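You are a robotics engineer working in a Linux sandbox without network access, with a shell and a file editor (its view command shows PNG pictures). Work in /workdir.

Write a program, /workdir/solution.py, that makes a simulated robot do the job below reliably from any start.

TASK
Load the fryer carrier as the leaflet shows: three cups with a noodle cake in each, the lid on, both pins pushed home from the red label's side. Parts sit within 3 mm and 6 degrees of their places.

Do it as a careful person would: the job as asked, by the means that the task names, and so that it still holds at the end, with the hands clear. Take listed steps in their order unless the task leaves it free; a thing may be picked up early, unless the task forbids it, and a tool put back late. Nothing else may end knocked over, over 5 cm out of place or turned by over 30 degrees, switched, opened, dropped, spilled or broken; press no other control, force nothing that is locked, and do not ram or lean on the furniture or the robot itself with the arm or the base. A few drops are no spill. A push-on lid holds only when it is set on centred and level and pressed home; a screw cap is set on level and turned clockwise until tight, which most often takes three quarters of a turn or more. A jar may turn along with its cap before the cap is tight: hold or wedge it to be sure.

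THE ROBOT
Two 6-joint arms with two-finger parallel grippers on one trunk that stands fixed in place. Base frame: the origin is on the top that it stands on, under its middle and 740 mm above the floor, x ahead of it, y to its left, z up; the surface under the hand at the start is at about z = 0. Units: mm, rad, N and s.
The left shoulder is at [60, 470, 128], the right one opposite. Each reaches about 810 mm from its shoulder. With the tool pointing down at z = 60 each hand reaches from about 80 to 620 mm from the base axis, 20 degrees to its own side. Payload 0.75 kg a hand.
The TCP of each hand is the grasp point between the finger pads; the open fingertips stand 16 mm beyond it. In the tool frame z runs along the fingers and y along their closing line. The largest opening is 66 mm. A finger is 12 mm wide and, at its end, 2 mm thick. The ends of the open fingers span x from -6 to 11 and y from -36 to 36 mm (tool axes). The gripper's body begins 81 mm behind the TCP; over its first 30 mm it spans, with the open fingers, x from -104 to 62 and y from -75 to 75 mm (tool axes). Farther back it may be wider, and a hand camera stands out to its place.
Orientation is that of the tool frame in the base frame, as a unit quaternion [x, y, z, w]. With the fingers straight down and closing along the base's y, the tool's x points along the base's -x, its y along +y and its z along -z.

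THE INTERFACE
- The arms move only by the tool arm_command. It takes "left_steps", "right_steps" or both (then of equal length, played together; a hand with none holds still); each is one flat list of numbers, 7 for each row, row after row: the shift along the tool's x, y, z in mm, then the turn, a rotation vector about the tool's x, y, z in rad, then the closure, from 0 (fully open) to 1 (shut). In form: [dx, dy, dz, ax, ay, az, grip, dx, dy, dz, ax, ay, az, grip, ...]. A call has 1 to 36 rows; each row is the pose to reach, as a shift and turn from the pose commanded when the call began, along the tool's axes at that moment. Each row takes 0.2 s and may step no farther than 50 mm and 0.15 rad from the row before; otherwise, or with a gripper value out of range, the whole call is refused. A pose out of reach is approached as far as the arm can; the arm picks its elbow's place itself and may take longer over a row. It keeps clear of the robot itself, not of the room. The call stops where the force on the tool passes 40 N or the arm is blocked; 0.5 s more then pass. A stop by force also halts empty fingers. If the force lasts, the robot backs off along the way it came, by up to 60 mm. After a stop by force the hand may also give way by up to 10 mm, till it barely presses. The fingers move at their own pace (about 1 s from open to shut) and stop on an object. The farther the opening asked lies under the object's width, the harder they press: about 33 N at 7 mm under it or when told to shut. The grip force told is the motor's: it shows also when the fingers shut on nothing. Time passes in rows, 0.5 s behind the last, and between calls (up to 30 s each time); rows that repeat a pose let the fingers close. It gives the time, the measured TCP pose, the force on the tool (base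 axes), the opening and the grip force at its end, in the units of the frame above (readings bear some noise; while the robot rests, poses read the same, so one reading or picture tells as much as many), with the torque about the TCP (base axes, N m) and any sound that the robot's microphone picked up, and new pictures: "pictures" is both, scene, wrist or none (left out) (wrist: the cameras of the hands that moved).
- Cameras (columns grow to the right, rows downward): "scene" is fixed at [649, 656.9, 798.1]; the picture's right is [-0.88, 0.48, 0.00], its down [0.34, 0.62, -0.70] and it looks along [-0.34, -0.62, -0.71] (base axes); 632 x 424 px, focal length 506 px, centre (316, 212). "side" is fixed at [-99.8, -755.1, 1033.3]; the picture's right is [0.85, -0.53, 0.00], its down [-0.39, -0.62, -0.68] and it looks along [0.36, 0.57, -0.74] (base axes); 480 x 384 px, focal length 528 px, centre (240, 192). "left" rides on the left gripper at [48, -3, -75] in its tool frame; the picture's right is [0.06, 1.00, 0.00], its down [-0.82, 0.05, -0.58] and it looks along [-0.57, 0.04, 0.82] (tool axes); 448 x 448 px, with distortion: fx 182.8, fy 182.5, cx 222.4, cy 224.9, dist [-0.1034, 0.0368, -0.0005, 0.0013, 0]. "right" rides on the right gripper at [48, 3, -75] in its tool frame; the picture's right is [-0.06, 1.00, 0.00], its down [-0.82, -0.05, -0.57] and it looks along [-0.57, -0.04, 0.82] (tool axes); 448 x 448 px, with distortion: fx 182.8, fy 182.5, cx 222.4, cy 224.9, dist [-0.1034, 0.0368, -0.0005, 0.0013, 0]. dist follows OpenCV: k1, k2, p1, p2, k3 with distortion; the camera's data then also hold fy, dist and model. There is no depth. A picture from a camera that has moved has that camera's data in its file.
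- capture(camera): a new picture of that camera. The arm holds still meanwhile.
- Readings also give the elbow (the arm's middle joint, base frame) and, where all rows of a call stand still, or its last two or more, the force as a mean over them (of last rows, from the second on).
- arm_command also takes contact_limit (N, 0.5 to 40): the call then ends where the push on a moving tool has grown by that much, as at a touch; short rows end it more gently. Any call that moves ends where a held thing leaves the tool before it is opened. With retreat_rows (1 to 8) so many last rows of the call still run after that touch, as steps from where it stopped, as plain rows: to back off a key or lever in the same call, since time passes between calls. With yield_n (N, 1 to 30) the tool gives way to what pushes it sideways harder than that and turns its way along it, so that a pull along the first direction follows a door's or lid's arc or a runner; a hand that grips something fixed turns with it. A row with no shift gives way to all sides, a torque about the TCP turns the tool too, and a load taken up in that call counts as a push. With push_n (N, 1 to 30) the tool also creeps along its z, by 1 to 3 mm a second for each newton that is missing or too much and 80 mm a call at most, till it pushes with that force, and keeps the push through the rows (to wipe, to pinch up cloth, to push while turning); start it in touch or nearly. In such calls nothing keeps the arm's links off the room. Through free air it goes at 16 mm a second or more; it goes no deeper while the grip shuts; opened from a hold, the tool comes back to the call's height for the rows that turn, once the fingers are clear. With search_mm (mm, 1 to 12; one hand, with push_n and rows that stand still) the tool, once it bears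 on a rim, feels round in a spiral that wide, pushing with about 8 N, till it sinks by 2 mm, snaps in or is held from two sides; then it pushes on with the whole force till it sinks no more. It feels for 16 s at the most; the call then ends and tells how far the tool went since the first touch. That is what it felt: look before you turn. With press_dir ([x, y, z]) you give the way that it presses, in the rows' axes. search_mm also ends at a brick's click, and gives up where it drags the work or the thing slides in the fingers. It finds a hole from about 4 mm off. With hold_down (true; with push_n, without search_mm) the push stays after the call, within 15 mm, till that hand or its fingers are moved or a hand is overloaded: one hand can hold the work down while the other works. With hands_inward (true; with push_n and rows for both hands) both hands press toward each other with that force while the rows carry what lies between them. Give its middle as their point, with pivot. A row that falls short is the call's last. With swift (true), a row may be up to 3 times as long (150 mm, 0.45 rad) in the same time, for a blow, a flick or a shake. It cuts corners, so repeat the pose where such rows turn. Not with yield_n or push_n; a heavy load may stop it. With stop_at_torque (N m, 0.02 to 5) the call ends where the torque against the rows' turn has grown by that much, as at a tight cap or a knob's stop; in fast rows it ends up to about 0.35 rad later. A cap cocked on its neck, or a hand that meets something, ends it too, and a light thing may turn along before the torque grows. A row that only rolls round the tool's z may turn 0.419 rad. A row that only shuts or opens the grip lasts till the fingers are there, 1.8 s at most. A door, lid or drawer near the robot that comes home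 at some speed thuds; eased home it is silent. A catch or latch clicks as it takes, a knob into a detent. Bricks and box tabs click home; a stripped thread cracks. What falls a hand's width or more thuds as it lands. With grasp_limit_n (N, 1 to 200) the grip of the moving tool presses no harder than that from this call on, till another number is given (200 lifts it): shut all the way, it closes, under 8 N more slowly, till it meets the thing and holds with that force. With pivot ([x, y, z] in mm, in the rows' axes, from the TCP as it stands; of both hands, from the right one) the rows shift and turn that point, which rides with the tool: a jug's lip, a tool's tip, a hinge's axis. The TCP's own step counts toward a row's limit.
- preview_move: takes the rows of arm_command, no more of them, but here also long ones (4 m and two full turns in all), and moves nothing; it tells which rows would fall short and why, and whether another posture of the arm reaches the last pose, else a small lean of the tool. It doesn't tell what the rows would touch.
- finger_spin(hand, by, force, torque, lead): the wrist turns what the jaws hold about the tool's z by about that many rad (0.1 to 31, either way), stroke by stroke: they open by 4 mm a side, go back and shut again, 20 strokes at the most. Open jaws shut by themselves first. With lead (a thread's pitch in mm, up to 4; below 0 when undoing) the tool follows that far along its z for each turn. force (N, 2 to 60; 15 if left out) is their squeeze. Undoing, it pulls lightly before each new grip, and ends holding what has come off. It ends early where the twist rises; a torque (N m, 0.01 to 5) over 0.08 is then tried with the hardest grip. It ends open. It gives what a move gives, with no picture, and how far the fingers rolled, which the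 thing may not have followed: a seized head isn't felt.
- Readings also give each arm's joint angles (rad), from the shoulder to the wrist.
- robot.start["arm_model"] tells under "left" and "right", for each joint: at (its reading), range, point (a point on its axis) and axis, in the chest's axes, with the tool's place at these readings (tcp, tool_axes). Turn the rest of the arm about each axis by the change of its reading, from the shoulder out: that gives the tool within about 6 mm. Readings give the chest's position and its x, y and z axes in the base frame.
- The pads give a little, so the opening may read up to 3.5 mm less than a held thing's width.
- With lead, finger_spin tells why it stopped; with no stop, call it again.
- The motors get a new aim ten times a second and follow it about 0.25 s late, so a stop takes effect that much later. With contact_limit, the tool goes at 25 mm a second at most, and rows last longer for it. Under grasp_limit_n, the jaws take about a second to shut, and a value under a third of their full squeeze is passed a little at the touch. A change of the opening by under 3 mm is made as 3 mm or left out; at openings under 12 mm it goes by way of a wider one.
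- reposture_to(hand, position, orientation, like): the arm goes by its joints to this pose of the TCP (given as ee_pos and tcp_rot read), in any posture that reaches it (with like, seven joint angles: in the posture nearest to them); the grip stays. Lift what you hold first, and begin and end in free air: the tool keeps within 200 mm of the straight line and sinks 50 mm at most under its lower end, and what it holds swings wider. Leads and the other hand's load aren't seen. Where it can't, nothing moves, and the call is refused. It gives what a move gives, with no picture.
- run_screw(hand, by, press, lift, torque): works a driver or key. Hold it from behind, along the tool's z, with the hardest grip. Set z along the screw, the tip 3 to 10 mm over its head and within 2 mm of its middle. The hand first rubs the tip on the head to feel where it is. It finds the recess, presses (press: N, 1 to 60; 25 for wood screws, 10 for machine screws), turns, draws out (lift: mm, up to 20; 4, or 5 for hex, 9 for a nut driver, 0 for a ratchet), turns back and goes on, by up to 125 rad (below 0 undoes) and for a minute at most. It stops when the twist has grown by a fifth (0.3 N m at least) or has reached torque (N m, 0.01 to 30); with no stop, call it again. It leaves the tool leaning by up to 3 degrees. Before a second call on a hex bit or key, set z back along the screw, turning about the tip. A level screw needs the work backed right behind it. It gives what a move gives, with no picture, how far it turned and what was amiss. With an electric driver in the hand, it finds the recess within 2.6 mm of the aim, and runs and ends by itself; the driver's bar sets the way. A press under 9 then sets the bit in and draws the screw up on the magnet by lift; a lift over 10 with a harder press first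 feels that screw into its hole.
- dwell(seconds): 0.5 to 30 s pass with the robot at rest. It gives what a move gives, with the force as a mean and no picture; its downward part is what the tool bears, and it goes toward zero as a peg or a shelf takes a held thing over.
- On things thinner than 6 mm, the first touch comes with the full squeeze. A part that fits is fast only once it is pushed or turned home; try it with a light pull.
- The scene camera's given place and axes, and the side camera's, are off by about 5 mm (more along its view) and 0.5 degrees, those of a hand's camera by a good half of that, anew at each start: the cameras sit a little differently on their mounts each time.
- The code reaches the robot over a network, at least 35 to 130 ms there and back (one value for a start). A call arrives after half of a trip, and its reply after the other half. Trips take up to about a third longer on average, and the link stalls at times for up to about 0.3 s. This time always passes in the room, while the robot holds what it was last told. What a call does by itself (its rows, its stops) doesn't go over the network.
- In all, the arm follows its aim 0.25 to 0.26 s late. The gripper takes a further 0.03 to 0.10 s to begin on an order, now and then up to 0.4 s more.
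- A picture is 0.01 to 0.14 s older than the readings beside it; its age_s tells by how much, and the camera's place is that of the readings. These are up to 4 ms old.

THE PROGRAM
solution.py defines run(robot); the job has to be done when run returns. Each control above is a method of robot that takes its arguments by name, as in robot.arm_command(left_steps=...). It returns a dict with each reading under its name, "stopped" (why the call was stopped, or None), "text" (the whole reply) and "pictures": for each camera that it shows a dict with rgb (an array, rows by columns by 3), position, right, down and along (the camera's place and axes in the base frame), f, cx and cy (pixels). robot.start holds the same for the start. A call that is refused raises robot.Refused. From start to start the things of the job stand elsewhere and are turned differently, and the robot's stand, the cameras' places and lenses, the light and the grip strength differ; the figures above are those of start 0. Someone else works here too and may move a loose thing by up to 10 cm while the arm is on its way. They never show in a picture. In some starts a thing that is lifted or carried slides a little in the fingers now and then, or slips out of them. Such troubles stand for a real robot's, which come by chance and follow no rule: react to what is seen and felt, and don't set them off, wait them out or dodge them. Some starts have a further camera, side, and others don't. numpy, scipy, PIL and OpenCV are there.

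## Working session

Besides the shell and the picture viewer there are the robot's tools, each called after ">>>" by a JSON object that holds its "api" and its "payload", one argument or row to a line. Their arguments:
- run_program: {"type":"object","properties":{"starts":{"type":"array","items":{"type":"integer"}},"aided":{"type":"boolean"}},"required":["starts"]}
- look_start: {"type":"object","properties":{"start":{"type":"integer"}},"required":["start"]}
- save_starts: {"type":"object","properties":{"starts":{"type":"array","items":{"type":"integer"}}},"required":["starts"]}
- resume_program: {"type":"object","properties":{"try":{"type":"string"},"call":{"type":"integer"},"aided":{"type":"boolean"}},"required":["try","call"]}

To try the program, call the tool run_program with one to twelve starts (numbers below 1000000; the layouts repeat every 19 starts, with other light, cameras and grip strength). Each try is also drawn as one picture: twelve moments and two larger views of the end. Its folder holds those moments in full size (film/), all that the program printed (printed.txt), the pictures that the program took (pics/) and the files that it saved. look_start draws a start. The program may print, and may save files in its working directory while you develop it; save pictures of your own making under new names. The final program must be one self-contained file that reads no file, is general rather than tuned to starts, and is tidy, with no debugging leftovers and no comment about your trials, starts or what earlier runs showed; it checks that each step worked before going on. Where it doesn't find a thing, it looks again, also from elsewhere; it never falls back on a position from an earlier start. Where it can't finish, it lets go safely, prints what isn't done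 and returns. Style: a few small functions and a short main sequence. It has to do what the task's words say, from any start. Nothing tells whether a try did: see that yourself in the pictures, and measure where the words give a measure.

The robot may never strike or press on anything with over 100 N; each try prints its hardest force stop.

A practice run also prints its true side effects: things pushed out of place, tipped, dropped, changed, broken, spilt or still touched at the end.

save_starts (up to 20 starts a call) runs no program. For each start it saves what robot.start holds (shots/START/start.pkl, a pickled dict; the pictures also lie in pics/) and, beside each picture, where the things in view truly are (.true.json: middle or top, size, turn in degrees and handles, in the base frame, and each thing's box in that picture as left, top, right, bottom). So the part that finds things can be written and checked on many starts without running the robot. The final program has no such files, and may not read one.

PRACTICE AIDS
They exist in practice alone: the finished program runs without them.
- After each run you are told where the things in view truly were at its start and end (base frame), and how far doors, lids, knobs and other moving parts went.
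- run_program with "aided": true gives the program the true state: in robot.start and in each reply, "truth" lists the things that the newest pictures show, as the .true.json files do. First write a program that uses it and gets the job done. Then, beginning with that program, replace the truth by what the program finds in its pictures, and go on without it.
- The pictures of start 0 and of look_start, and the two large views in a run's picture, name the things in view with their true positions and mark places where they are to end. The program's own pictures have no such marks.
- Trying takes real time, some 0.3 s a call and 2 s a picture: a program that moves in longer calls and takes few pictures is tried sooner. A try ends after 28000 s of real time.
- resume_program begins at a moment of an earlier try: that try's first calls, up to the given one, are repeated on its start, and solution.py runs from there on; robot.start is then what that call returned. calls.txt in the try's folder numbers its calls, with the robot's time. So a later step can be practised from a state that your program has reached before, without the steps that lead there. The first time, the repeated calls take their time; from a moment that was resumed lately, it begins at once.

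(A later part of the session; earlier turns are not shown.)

```bash
cd /workdir && cat src/p4_arm.py src/p5_cell.py
```

```text
# ---------------------------------------------------------------- arms

JOINTS = [0, 1, 3, 4, 5, 6]
STRETCH = 585
OPEN = 66.0


class Arm:
    """Kinematics with the learnt errors, and moves that allow for the joints' friction."""

    def __init__(self, cell, side):
        self.cell, self.side, self.belief = cell, side, cell.belief
        model, chest = cell.reply["arm_model"][side], np.array(cell.reply["chest position"])
        self.zero = np.array(model["at"])[JOINTS]
        self.limits = np.array(model["range"])[JOINTS] + (0.1, -0.1)
        self.pivots = np.array(model["point"])[JOINTS] + chest
        self.axes = np.array([axis / norm(axis) for axis in np.array(model["axis"])[JOINTS]])
        self.rest = frame(model["tcp"] + chest, turn_of(np.array(model["tool_axes"]).T))
        self.shoulder, self.wrist_length = self.pivots[1], norm(self.rest[:3, 3] - self.pivots[4])
        self.given_mount = inv(self.chain(self.joints)[0]) @ given_pose(cell.reply["pictures"][side])
        degrees = np.radians([1, 1.2, 1.2, 3, 3, 3] + [0.35] * 6 + [0.4] * 3)
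        self.slot = self.belief.add(np.zeros(21), np.r_[degrees, 3, 3, 3, np.radians([0.3] * 3)])
        self.play, self.opening, self.load, self.bracing = np.zeros(6), OPEN, None, False
        self.troubled = []

    @property
    def joints(self):
        return np.array(self.cell.reply[self.side + "_joint angles"])[JOINTS]

    @property
    def gap(self):
        return self.cell.reply[self.side + "_finger_gap"]

    def chain(self, joints):
        """The ideal arm's tool pose, its Jacobian, and a point on each joint's axis."""
        pose, axes, pivots = np.eye(4), [], []
        for axis, pivot, angle in zip(self.axes, self.pivots, joints - self.zero):
            axes.append(pose[:3, :3] @ axis)
            pivots.append(carry(pose, pivot))
            joint = frame(turn=axis * angle)
            joint[:3, 3] = pivot - joint[:3, :3] @ pivot
            pose = pose @ joint
        pose = pose @ self.rest
        return pose, np.vstack([np.cross(axes, pose[:3, 3] - pivots).T, np.transpose(axes)]), pivots

    def error(self, joints, state=None):
        """How far the joints truly stand from their readings: offset, scale and sag."""
        learnt = (self.belief.state if state is None else state)[self.slot]
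        error = learnt[:6] + learnt[6:12] * (joints - (1, 0.3, 1.3, 0, 1.5, 0.5))
        error[[1, 2, 4]] += learnt[12:15] * np.sin(np.cumsum(joints[[1, 2, 4]]))
        return error

    def tool(self, joints, state=None):
        return self.chain(joints + self.error(joints, state))[0]

    def pose(self):
        return self.tool(self.joints)

    def mount(self, state=None):
        return self.given_mount @ twist((self.belief.state if state is None else state)[self.slot[15:]])

    def hull(self, joints, gap):
        """Spheres around the hand and the forearm: a centre and a radius each."""
        tool, _, pivots = self.chain(joints + self.error(joints))
        hand = carry(tool, hand_points(round(gap)))
        links = path([pivots[2], pivots[4], carry(tool, (0, 0, -115))], 35)[:, :3]
        return np.vstack([np.c_[hand, np.zeros(len(hand))], np.c_[links, np.full(len(links), 42)]])

    def stretch(self, pose):
        return norm(carry(pose, (0, 0, -self.wrist_length)) - self.shoulder)

    def bearing(self, point):
        return np.arctan2(point[1] - self.shoulder[1], point[0] - self.shoulder[0])

    def lean_into_reach(self, pose):
        """The pose with its fingers swung outward just enough to be reached."""
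        bearing = self.bearing(pose[:3, 3])
        axis = np.array((np.sin(bearing), -np.cos(bearing), 0))
        for lean in np.radians(np.arange(0, 60, 0.5)):
            leaning = frame(turn=axis * lean) @ pose
            leaning[:3, 3] = pose[:3, 3]
            if self.stretch(leaning) <= STRETCH:
                return leaning
        return pose

    def solve(self, pose, near=None):
        """Joint readings that bring the tool to the pose, or None."""
        pose = self.lean_into_reach(pose)
        joints = np.array((self.bearing(pose[:3, 3]) * self.axes[0, 2], 0.2, 1.4, 0, 1.5, 0))
        if near is None:
            joints[5] = step_of(inv(self.chain(joints)[0]) @ pose)[5] * np.sign(self.chain(joints)[1][5, 5]) * -1
        else:
            joints = near + self.error(near)
        for _ in range(25):
            reached, jacobian, _ = self.chain(joints)
            step = np.linalg.solve(jacobian, gap_between(pose, reached))
            joints = joints + step * min(1, 0.4 / (abs(step).max() + 1e-12))
            if abs(step).max() < 1e-4:
                if near is None:
                    joints[5] = (joints[5] + np.pi) % (2 * np.pi) - np.pi
                joints = joints - self.error(joints - self.error(joints))
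                return joints if (joints > self.limits[:, 0]).all() and (joints < self.limits[:, 1]).all() else None
        return None

    def softness(self, joints):
        """How far the command lies beyond the joints: by their sag, and either way by their friction."""
        lever = abs(self.chain(joints)[1][2, 1]) / 300
        return np.array([(0, 15 - 17 * lever, 0, 0, -4, 0), (2.2, 6.5 + 7.5 * lever, 8, 2.5, 3.5, 3.5)]) / 1000

    def send(self, rows, **options):
        closure = float(np.clip(1 - self.opening / OPEN, 0, 1))
        numbers = [float(number) for row in rows for number in (*row, closure)]
        self.cell.moved_last = self
        self.cell.reply = self.cell.robot.arm_command(**{self.side + "_steps": numbers}, **options)
        return self.cell.reply["stopped"]

    def follow(self, course, **options):
        """Run through joint readings, a row each."""
        while course:
            start = before = self.joints
            play, (sag, friction) = self.play, self.softness(start)
            back, rows = inv(self.chain(start + sag + play * friction)[0]), []
            while course and len(rows) < 34 and (not rows or norm(rows[-1][3:]) < 2.4):
                joints, course = course[0], course[1:]
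                play, (sag, friction) = np.clip(play + (joints - before) / 0.0012, -1, 1), self.softness(joints)
                target = step_of(back @ self.chain(joints + sag + play * friction)[0])
                last, before = rows[-1] if rows else np.zeros(6), joints
                parts = int(max(norm((target - last)[:3]) / 48, norm((target - last)[3:]) / 0.145)) + 1
                rows += list(np.linspace(last, target, parts + 1)[1:])
            stopped = self.send(rows + rows[-1:], **options)
            moved, short = self.joints - start, (before - self.joints) / friction
            slid = (abs(moved) > 0.0025) & (moved * play > 0)
            self.play = np.clip(play + short * np.where(slid, 0.4, 1), -1, 1)
            self.belief.loosen(self.slot[:6], np.radians(0.06) * np.sqrt(abs(moved)))
            if stopped:
                self.play = np.zeros(6)
                raise Setback(f"the {self.side} arm {stopped}")

    def slide(self, pose, pace=12.0, **options):
        """Go straight to the pose, by pace mm a row."""
        start, course = self.pose(), [self.joints]
        way = gap_between(pose, start)
        count = int(max(norm(way[:3]) / pace, norm(way[3:]) / 0.1)) + 1
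        for share in np.arange(1, count + 1) / count:
            between = frame(turn=share * way[3:]) @ start
            between[:3, 3] = start[:3, 3] + share * way[:3]
            course.append(self.solve(between, course[-1]))
            if course[-1] is None:
                raise Setback("the way is out of reach")
        self.follow(course[1:], **options)

    def settle(self, pose, within, tries=8, point=(0, 0, 0)):
        """Go to the pose until a point of the tool is off by less than within, given along each base axis."""
        pose = self.lean_into_reach(pose)
        for _ in range(tries):
            miss = carry(pose, point) - carry(self.pose(), point)
            if norm(miss / within) < 1 and norm(gap_between(pose, self.pose())[3:]) < 0.025:
                return True
            self.slide(pose)
        return False

    def rise(self, height, pace=15.0):
        """Go straight up to a height."""
        pose = raised(self.pose(), height - self.pose()[2, 3])
        for _ in range(3):
            if self.pose()[2, 3] < height - 12:
                self.slide(pose, pace)

    def wiggle(self, radius):
        """Go round a small level circle, keeping whatever push the hand has."""
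        pose, angles = self.pose(), np.linspace(0, 2 * np.pi, 10)
        poses = [flat(radius * np.cos(a), radius * np.sin(a)) @ pose for a in angles] + [pose]
        self.follow([joints for pose in poses if (joints := self.solve(pose, self.joints)) is not None])

    def set_fingers(self, opening, force=200):
        self.opening = opening
        self.send([np.zeros(6)] * 4, grasp_limit_n=force)


# ---------------------------------------------------------------- the robot and its table

CRUISE, DRAWN_IN = 165, (-0.45, 2.0, 1.59)
GOOD = 0.5


def fit_noise(kind, pose):
    """What a fit may be off by although the outline lies on the edges. A cake's size tells little of its distance."""
    noise = spread(0.3, 0.1) + moved_spread(pose, spread((0.1, 0.1, 0.4), (0.2, 0.2, 0.05)))
    if kind is CAKE:
        sight = np.r_[carry(pose, (0, 0, CAKE_HEIGHT / 2)), 0, 0, 0]
        noise += 0.04 * np.outer(sight, sight) + moved_spread(pose, spread(1.0, (3, 3, 0)))
    if kind in (DISH, LEAFLET):
        noise += moved_spread(pose, spread(4, 1.5))
    return noise


def room_between(spheres, others):
    """The room between two arms' hulls, less a margin."""
    return (cdist(spheres[:, :3], others[:, :3]) - spheres[:, 3:] - others[:, 3]).min() - 15


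class Cell:
    """The robot, its latest reply, and the things around it."""

    def __init__(self, robot):
        self.robot, self.reply, self.belief = robot, robot.start, Belief()
        self.arms = [Arm(self, side) for side in ("left", "right")]
        self.fixed_cameras = [name for name in ("scene", "side") if name in robot.start["pictures"]]
        self.gains = {name: white_balance(picture) for name, picture in robot.start["pictures"].items()}
        self.fixtures = drum(44, 0, 85) + drum(25, 0, 800)
        for arm in self.arms:
            self.fixtures += drum(105, 0, 22, *arm.shoulder[:2]) + drum(70, 0, 90, *arm.shoulder[:2])
        kinds = [CARRIER, LEAFLET, LID, DISH, *[CAKE] * 3, *[CUP] * 3, *[PIN] * 2]
        self.things = [Thing(self.belief, kind) for kind in kinds]
        self.carrier, self.carrier_drawn, self.moved_last = self.things[0], False, self.arms[0]

    def known(self, kind=None):
        return [thing for thing in self.things if thing.found and kind in (None, thing.kind)
                and (thing.holder is not self.carrier or self.carrier.found)]

    def missing(self, kind):
        return [thing for thing in self.things if thing.kind is kind and not thing.found]

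    def other(self, arm):
        return self.arms[arm is self.arms[0]]

    def capture(self, camera):
        arm = camera if isinstance(camera, Arm) else None
        name = arm.side if arm else camera
        hands = [other.pose() for other in self.arms if other is not arm]
        return View(self.robot.capture(camera=name)["pictures"][name], arm, self.gains[name], hands)

    def outline_of(self, thing, view):
        """The thing's outline as a function of its pose in the view, less what other things hide."""
        camera = view.camera()
        others = [(inv(other.pose()) @ camera, other.kind.blocks) for other in self.known() if other is not thing]
        others += [(inv(hand) @ camera, HAND) for hand in view.hands]

        def outline_at(pose):
            outline = thing.kind.outline(inv(pose)[:3, 3])
            for to_other, blocks in others:
                outline = outline[~hidden(carry(to_other @ pose, outline[:, :3]), to_other[:3, 3], blocks, 1.0)]
            return outline
        return outline_at

    def observe(self, view, thing, shift=4, degrees=2):
        """Fit a loose thing that may have moved by so much, and learn from it; False if it isn't seen."""
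        def seen(state):
            return inv(view.camera(state)) @ thing.pose(state)

        slots, guess = np.r_[view.arm.slot, thing.slot], seen(self.belief.state)
        noise = fit_noise(thing.kind, guess)
        still = self.belief.expected_spread(seen, slots, noise)
        moved = still + moved_spread(guess, spread((shift, shift, 0), (0, 0, degrees)))
        fit = view.fit(self.outline_of(thing, view), thing.kind.layer, guess, moved)
        if fit.score < GOOD or fit.length < 35:
            return False
        told = fit.information @ step_of(fit.pose @ inv(guess)) + fit.evidence
        if told @ (inv(inv(moved) + fit.information) - inv(inv(still) + fit.information)) @ told > 10:
            thing.loosen(2 * shift, 2 * degrees)
        self.belief.learn(seen, slots, noise, fit)
        return True

    def measure(self, view, thing, pose, cov):
        """Fit a thing near a pose in the base frame; returns the fitted pose and its score."""
        camera = view.camera()
        guess = inv(camera) @ pose
        moved, noise = moved_spread(guess, cov), fit_noise(thing.kind, guess)
        fit = view.fit(self.outline_of(thing, view), thing.kind.layer, guess, moved + noise)
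        step = moved @ inv(moved + noise) @ step_of(fit.pose @ inv(guess))
        return camera @ twist(step) @ guess, fit.score if fit.length > 60 else 0.0

    def clearance(self, spheres, ignore=(), axes=3):
        """The least room between some spheres and what stands on the table or sits in the carrier."""
        points, radii = spheres[:, :3], spheres[:, 3]
        rooms = [60, (distance_to(points, self.fixtures, axes) - radii).min()]
        for thing in self.known():
            local = carry(inv(thing.pose()), points)
            near = (norm(local, axis=1) - radii).min() < thing.kind.radius + 60
            if near and thing not in ignore and thing.holder not in self.arms:
                rooms.append((distance_to(local, thing.kind.blocks, axes) - radii).min())
        return min(rooms)

    def room_for(self, kind, pose, ignore=()):
        """The room around a thing's footprint."""
        points = carry(pose, kind.points)
        return self.clearance(np.c_[points, np.zeros(len(points))], ignore, 2)

    def room_on(self, arm, course):
        """The least room that the arm and its load have along a course of joint readings."""
        other, rooms = self.other(arm), []
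        for joints in course:
            spheres = arm.hull(joints, arm.gap)
            if arm.load:
                load = carry(arm.tool(joints) @ arm.load.seat, arm.load.kind.points)
                spheres = np.vstack([spheres, np.c_[load, np.zeros(len(load))]])
            rooms += [self.clearance(spheres), room_between(spheres, other.hull(other.joints, other.gap))]
        return min(rooms)

    def travel(self, arm, pose):
        """Go over the things to a pose high above the table, drawing in as far as the way needs."""
        arm.rise(CRUISE - 10, 25)
        start, goal = arm.joints, arm.solve(pose)
        if goal is None:
            raise Setback("a place is out of reach")
        sweep = abs(goal - start)
        count = int(max(sweep[:3].max() / 0.06, (sweep[5] + sweep[0]) / 0.11, sweep.max() / 0.11)) + 2
        shares = (1 - np.cos(np.arange(1, count + 1) / count * np.pi)) / 2
        enough = min(20, self.room_on(arm, [start, goal]) - 3)
        options = []
        for draw_in in (min(0.3, 0.3 * sweep[0]), 0.5, 0.8, 1):
            course = [start + share * (goal - start) for share in shares]
            for joints, share in zip(course, shares):
                joints[[1, 2, 4]] += draw_in * np.sin(np.pi * share) * (DRAWN_IN - joints[[1, 2, 4]])
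            options.append((self.room_on(arm, course[::2]), course))
            if options[-1][0] > enough:
                break
        arm.follow(max(options, key=lambda option: option[0])[1])

    def park(self, arm):
        pose = hand_down((arm.shoulder[0] + 250, arm.shoulder[1], 230), 0)
        if norm(gap_between(pose, arm.pose())[:3]) > 40:
            self.travel(arm, pose)

    def go_above(self, arm, pose):
        """Bring the arm over a pose, with the other arm out of the way unless it holds the carrier."""
        if not self.other(arm).bracing:
            self.park(self.other(arm))
        self.travel(arm, raised(pose, max(CRUISE - pose[2, 3], 0)))


def find_fingers(cell, arm, view):
    """Learn where the camera sits on the hand from the fingers' outline."""
    def seen(state):
        return inv(arm.mount(state))

    view.masked[:] = False
    outline, noise = finger_outline(arm.gap), spread(0.3, 0.02)
    cov = cell.belief.expected_spread(seen, arm.slot, noise)
    fit = view.fit(lambda pose: outline, "plain", seen(None), cov)
    if fit.score > 0.65:
        cell.belief.learn(seen, arm.slot, noise, fit)
    return fit.score > 0.65
```

```bash
cd /workdir && cat src/p6_search.py src/p7_moves.py
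```

```text
# ---------------------------------------------------------------- finding things

# Bearing from the left shoulder, radius and pitch; the right arm mirrors them.
LOOKOUTS = [(bearing, 220, 0.05) for bearing in (-0.05, -0.7, -1.35, -2.0)] \
    + [(bearing, 400, 0.25) for bearing in (-1.25, -0.85, -0.45, -0.05)]
# Back from a thing, aside of it, height, heading and pitch.
VANTAGES = ((30, 0, 200, 0, 0), (10, 30, 150, 1.2, 0), (10, -30, 150, -1.2, 0), (110, 0, 145, 0, 0.3),
            (50, 0, 145, 0.4, -0.1))
PARTS = (CARRIER, LID, CAKE, CUP, PIN)


def look_around(cell):
    """Pictures of the whole table, from places that differ a little each time."""
    views = []
    for arm in cell.arms:
        for bearing, radius, pitch in LOOKOUTS + RANDOM.uniform(-1, 1, (len(LOOKOUTS), 3)) * (0.06, 10, 0.03):
            facing = flat(*arm.shoulder[:2], 0, bearing * np.sign(arm.shoulder[1]))
            cell.go_above(arm, facing @ hand_down((radius, 0, 310), RANDOM.uniform(-0.2, 0.2), pitch))
            views.append(cell.capture(arm))
        cell.park(arm)
    return views + [cell.capture(name) for name in cell.fixed_cameras]


def edge_support(view, kind, marks, yaws, step):
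    """How well the kind's outline lies on edges, for each yaw and each place of its mark on a grid."""
    back, outline = inv(view.camera()), kind.outline(np.array((0, 0, 2000)))
    outline = outline[np.linspace(0, len(outline) - 1, 48).astype(int)]
    marks = np.float32(carry(back, marks))
    chosen = view.shows(marks)
    if kind.colour:
        coloured = ~chosen | (view.colour(kind.colour)[view.cells(marks)] > 0.6)
        patches = cv2.connectedComponents(np.uint8(np.pad(coloured, 1, constant_values=True)))[1]
        chosen &= coloured & (np.bincount(patches.ravel())[patches[1:-1, 1:-1]] * step ** 2 < 8000)
    support, edges = np.zeros((len(yaws), *chosen.shape)), view.edge_map(kind.layer, 2.5 if step < 6 else 4)
    for k, yaw in enumerate(yaws):
        turn = (back @ flat(0, 0, 0, yaw))[:3, :3].T
        points = marks[chosen][:, None] + np.float32((outline[:, :3] - kind.mark) @ turn)
        along = view.project(points + np.float32(outline[:, 3:] @ turn)) - view.project(points)
        direction = np.round(np.arctan2(along[..., 0], -along[..., 1]) / np.pi * 12).astype(int) % 12
        support[k, chosen] = edges[(*view.cells(points), direction)].mean(1)
    return np.maximum(support, 0) ** 2


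def likely_poses(views, kind):
    """Rough poses on the table, first those that the views together speak for most."""
    step = np.clip(kind.radius / 14, 4, 16)
    marks = np.mgrid[-200:760:step, -620:620:step, :1].transpose(1, 2, 3, 0)[:, :, 0] + (0, 0, kind.mark[2] + kind.rest)
    yaws = np.arange(0, 2 * np.pi / kind.turns, 1.2 * step / kind.radius) if kind.turns < ROUND else [0]
    supports = (edge_support(view, kind, marks, yaws, step) for view in views)
    total = sum(maximum_filter(support, (1, 3, 3)) + 0.3 * support for support in supports)
    while total.max() > 0.01:
        k, *spot = np.unravel_index(total.argmax(), total.shape)
        yield flat(*marks[*spot, :2], kind.rest, yaws[k]) @ flat(*-kind.mark[:2])
        total[:, norm(marks - marks[*spot], axis=2) < 10 + kind.radius / 3] = 0


def shown_length(view, kind, pose):
    """How many pixels of a thing's outline a view shows; much less where it cuts the outline off."""
    local = inv(view.camera()) @ pose
    points, _, _, lengths, _ = view.strokes(local, kind.outline(inv(local)[:3, 3]))
    shown = view.shows(points)
    return lengths @ shown * shown.mean() ** 2


def confirm(cell, views, thing, pose):
    """Take the thing to be near the pose if most of the hands' clearest views of it agree."""
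    before, agreed = copy.deepcopy(vars(cell.belief)), []
    thing.put(pose, 8 + thing.kind.radius / 20, 5)
    lengths = {view: shown_length(view, thing.kind, pose) for view in views if view.arm}
    least = max(40, 0.3 * max(lengths.values(), default=0))
    for arm in cell.arms:
        clear = sorted((view for view in lengths if view.arm is arm and lengths[view] > least), key=lengths.get)
        agreed += [cell.observe(view, thing, 2, 1) for view in clear[:-4:-1]]
    if sum(agreed) <= 0.4 * len(agreed):
        vars(cell.belief).update(before)
        thing.lose()
    return thing.found


def identify(cell, views, kinds):
    """Find the missing things of these kinds in the views."""
    for kind in filter(cell.missing, kinds):
        under = cell.known({CAKE: DISH, DISH: CAKE}[kind]) if kind in (CAKE, DISH) else ()
        bare = (pose for pose in likely_poses(views, kind) if cell.room_for(kind, pose, under) > -10)
        for pose in itertools.islice(bare, len(cell.missing(kind)) + 3):
            if confirm(cell, views, cell.missing(kind)[0], pose) and not cell.missing(kind):
                break


def search(cell, views, kinds):
    """Look, and look again from elsewhere, for the missing things of these kinds; returns the last views."""
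    for rounds_left in (2, 1, 0):
        identify(cell, views, kinds if views else ())
        if rounds_left and any(map(cell.missing, kinds)):
            views = look_around(cell)
        else:
            break
    if not cell.carrier.found:
        raise Setback("the carrier is not found")
    return views


def visit(cell, arm, thing):
    """Take the hand to places that show a thing from several sides, and yield at each."""
    for back, aside, height, heading, pitch in VANTAGES:
        centre = thing.pose()[:3, 3]
        radius = min(norm((centre - arm.shoulder)[:2]), 570) - back
        facing = flat(*arm.shoulder[:2], 0, arm.bearing(centre))
        for dodge in ((0, 0), (0, 50), (0, -50), (-40, 80), (-40, -80), (0, 120), (0, -120)):
            pose = facing @ flat(*dodge) @ hand_down((radius, aside, height), heading, pitch)
            joints = arm.solve(pose)
            if joints is not None and cell.clearance(arm.hull(joints, OPEN)) > 25:
                cell.park(cell.other(arm))
                cell.travel(arm, pose)
                yield
                break


def calibrate(cell, arm):
    """Learn the arm's errors by looking at the carrier from several sides."""
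    seen = [cell.observe(cell.capture(arm), cell.carrier, 1, 0.5) for _ in visit(cell, arm, cell.carrier)]
    if sum(seen) < 3 or not any(seen[-2:]):
        cell.carrier.lose()
        raise Setback("the carrier is not seen well")


# ---------------------------------------------------------------- choosing grasps

# Height and heading of the pinch on the part, the width felt, the opening, the force, and the height over
# its seat at which the part is lined up.
Grasp = collections.namedtuple("Grasp", "height heading width opening force entry")
GRASPS = {CUP: Grasp(33, 0, 55, OPEN, 22, 20), CAKE: Grasp(27, 0, 40, OPEN, 3, 48),
          LID: Grasp(17, np.pi / 2, 15.6, 40, 200, 31), PIN: Grasp(1.5, 0, 17.5, 31, 200, 0)}
PINCH = frame((2.5, 0, 10))
PITCHES = (0.05, 0.25, 0.45, 0.62, 0.78, 0.9)
# A way to have a part at its goal, and a plan to pick a part up for that way.
Way = collections.namedtuple("Way", "cost arm grip roll brace", defaults=(0, None))
Plan = collections.namedtuple("Plan", "cost way thing grip")


def cheapest(options):
    return min(options, key=lambda option: option[0], default=(np.inf, None))


def grip_on(kind, pitch, reverse=False):
    """The tool's pose in the part's frame."""
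    return hand_down((0, 0, GRASPS[kind].height), GRASPS[kind].heading + np.pi * reverse, pitch) @ inv(PINCH)


def effort(cell, arm, pose, gap, ignore=(), lean=False):
    """How awkward a pose of the hand is; infinite where it can't be taken. With lean it may be tilted to reach."""
    stretch = arm.stretch(pose)
    joints = arm.solve(pose) if 150 < stretch < STRETCH + (25 if lean else -5) else None
    if joints is None or arm.solve(raised(pose, CRUISE - pose[2, 3]), joints) is None:
        return np.inf
    hull = arm.hull(joints, gap)
    room = cell.clearance(hull, ignore)
    if room < 1:
        return np.inf
    cramp = max(10 - distance_to(hull, drum(108, 0, 98, *arm.shoulder[:2])).min(), 0) / 3
    strain = max(stretch - 520, 0) / 30 + max(stretch - STRETCH, 0) / 4 + abs(joints[3]) + (joints[5] / 2.7) ** 6
    doubt = sum(2 * np.exp(-norm(joints - posture) ** 2 / 0.25) for posture in arm.troubled)
    return 10 / room + cramp + strain + doubt + np.arccos(-pose[2, 2])


def best_turn(cell, arm, thing, pose, grip, lean=False):
    """The easiest way to have the part at a pose with this grip: its effort, and the turn about the upright."""
    turns = [flat(0, 0, 0, 2 * np.pi * k / thing.kind.turns) for k in range(thing.kind.turns)]
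    gap = GRASPS[thing.kind].opening
    return cheapest((effort(cell, arm, pose @ turn @ grip, gap, [thing], lean), turn) for turn in turns)


def holds_on(cell, kind):
    """Each arm with each grip that it may take on a part."""
    pitches = (-0.45, -0.25) * (kind is PIN) + PITCHES
    return [(arm, grip_on(kind, pitch, reverse)) for arm in cell.arms for pitch in pitches
            for reverse in {False, kind is PIN}]


def ways_to(cell, thing, goal, holds):
    ways = [Way(best_turn(cell, arm, thing, goal, grip)[0], arm, grip) for arm, grip in holds]
    return [way for way in ways if way.cost < np.inf]


def plan_pick(cell, thing, pose, ways):
    best = Plan(np.inf, None, thing, None)
    for way in sorted(ways, key=lambda way: way.cost):
        if way.cost < best.cost:
            cost, turn = best_turn(cell, way.arm, thing, pose, way.grip, lean=True)
            best = cheapest([best, Plan(way.cost + cost, way, thing, turn @ way.grip)])
    return best


def free_spots(cell, thing):
    """Bare places for the part, first those that both arms reach best."""
    spots = sorted(itertools.product(range(70, 500, 30), range(-300, 301, 30)),
                   key=lambda spot: max(norm(spot - arm.shoulder[:2]) for arm in cell.arms))
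    for (x, y), k in itertools.product(spots, range(8 // thing.kind.turns or 1)):
        pose = flat(x, y, thing.kind.rest * (thing.kind is PIN), k * np.pi / 4)
        if cell.room_for(thing.kind, pose, [thing]) > 25:
            yield pose


def plan_relay(cell, things, ways):
    """A spot from which a part can go one of the ways: the whole cost, the pick that brings it there, the spot."""
    options = []
    for spot in itertools.islice(free_spots(cell, things[0]), 400):
        onward = plan_pick(cell, things[0], spot, ways).cost
        if onward < np.inf:
            there = ways_to(cell, things[0], spot, holds_on(cell, things[0].kind))
            plan = cheapest(plan_pick(cell, thing, thing.pose(), there) for thing in things)
            options.append((plan.cost + onward, plan, spot))
        if len(options) >= 16:
            break
    return cheapest(options)


# ---------------------------------------------------------------- handling

def check_load(cell, arm, view):
    """Measure how the part sits in the fingers."""
    thing = arm.load
    if abs(arm.gap - GRASPS[thing.kind].width) < 6:
        for shift, degrees in ((2, 3), (7, 15)):
            sliding = spread((shift, 0.4, shift), (1, degrees, 1))
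            pose, score = cell.measure(view, thing, thing.pose(), moved_spread(inv(thing.seat) @ PINCH, sliding))
            if score > GOOD + 0.05:
                thing.seat = inv(arm.pose()) @ pose
                return
    raise Setback(f"the {thing.kind.name} has slipped")


def look(cell, arm, thing, shift=4, degrees=2):
    """Check the hand's load and the place of a thing on the table in a new picture."""
    view = cell.capture(arm)
    if arm.load:
        check_load(cell, arm, view)
    if not cell.observe(view, thing, shift, degrees) and not cell.observe(view, thing, 12, 8):
        thing.lose()
        raise Setback(f"the {thing.kind.name} is not where it was")
    return view


def lower(arm, pose, within=1.5):
    """Go down to a pose without overshooting it; False if the hand is held up."""
    if arm.pose()[2, 3] > pose[2, 3] + 12:
        arm.slide(raised(pose, 7), 6)
    for _ in range(4):
        arm.slide(pose, 4)
        if arm.pose()[2, 3] < pose[2, 3] + within:
            return True
    return False


def pick(cell, plan):
    arm, thing, grasp = plan.way.arm, plan.thing, GRASPS[plan.thing.kind]
    over = thing.kind.points[:, 2].max() - grasp.height + 18
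    cell.go_above(arm, thing.pose() @ plan.grip)
    arm.set_fingers(grasp.opening)
    planned = thing.pose()
    look(cell, arm, thing, 6, 4)
    arm.slide(raised(thing.pose() @ plan.grip, over + 15), 20)
    look(cell, arm, thing)
    pose = thing.pose() @ plan.grip
    if norm((thing.pose() - planned)[:3, 3]) > 3 and effort(cell, arm, pose, arm.gap, [thing], True) == np.inf:
        raise Setback(f"the {thing.kind.name} needs another grasp")
    arm.settle(raised(pose, over), (1.5, 1.5, 4))
    if not lower(arm, pose, 2):
        raise Setback(f"the hand doesn't get down to the {thing.kind.name}")
    arm.settle(pose, (2, 2, 2), 3)
    arm.set_fingers(0, grasp.force)
    if abs(arm.gap - grasp.width) > 5:
        raise Setback(f"the {thing.kind.name} was missed")
    arm.load = thing
    thing.attach(arm, twist(step_of(inv(arm.pose()) @ pose) * (1, 0, 1, 0, 1, 0)) @ inv(plan.grip))
    arm.rise(pose[2, 3] + 40, 8)
    check_load(cell, arm, cell.capture(arm))


def feel_in(arm, pose):
    """Go down to a pose just inside an opening, circling where the part is held up on the rim."""
    for radius in (2, 3.5):
        arm.slide(pose, 3)
        if arm.pose()[2, 3] > pose[2, 3] + 3.5:
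            arm.wiggle(radius)
        if arm.pose()[2, 3] <= pose[2, 3] + 3.5:
            return True
    return False


def let_go(arm):
    grasp = GRASPS[arm.load.kind]
    arm.set_fingers(grasp.opening)
    if grasp.width + 10 < arm.gap < grasp.opening - 5:
        arm.set_fingers(arm.gap - 3)
    arm.load = None
    arm.rise(arm.pose()[2, 3] + 65)


def put_down(cell, arm, spot):
    thing = arm.load
    spot = spot @ best_turn(cell, arm, thing, spot, inv(thing.seat))[1]
    cell.go_above(arm, spot @ inv(thing.seat))
    arm.slide(raised(spot @ inv(thing.seat), 30), 15)
    check_load(cell, arm, cell.capture(arm))
    lower(arm, raised(spot @ inv(thing.seat), -0.5))
    thing.put(thing.pose(), 3, 3)
    let_go(arm)


def empty_hand(cell, arm):
    """Set the arm's load down on the nearest bare place."""
    if arm.load:
        spots = sorted(free_spots(cell, arm.load), key=lambda spot: norm((spot - arm.pose())[:2, 3]))
        for spot in spots:
            if best_turn(cell, arm, arm.load, spot, inv(arm.load.seat))[0] < 5:
                return put_down(cell, arm, spot)
        raise Setback(f"no room to set the {arm.load.kind.name} down")


def fetch(cell, kind, ways_for):
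    """Get a part into a hand, held for one of the ways that ways_for(holds) gives; returns that way."""
    for arm in cell.arms:
        if arm.load and arm.load.kind is kind and (ways := ways_for([(arm, inv(arm.load.seat))])):
            return cheapest(ways)
        empty_hand(cell, arm)
    loose, ways = [thing for thing in cell.known(kind) if not thing.holder], ways_for(holds_on(cell, kind))
    if not loose or not ways:
        raise Setback(f"the {kind.name}'s place is out of reach" if loose else f"no {kind.name} is found")
    plan = cheapest(plan_pick(cell, thing, thing.pose(), ways) for thing in loose)
    relay = plan_relay(cell, loose, ways) if plan.cost > cheapest(ways).cost + 4 else (np.inf,)
    if relay[0] + 1.5 < plan.cost:
        pick(cell, relay[1])
        put_down(cell, relay[1].way.arm, relay[2])
        plan = plan_pick(cell, relay[1].thing, relay[1].thing.pose(), ways)
    if not plan.way:
        raise Setback(f"no way to reach the {kind.name}")
    pick(cell, plan)
    return plan.way
```

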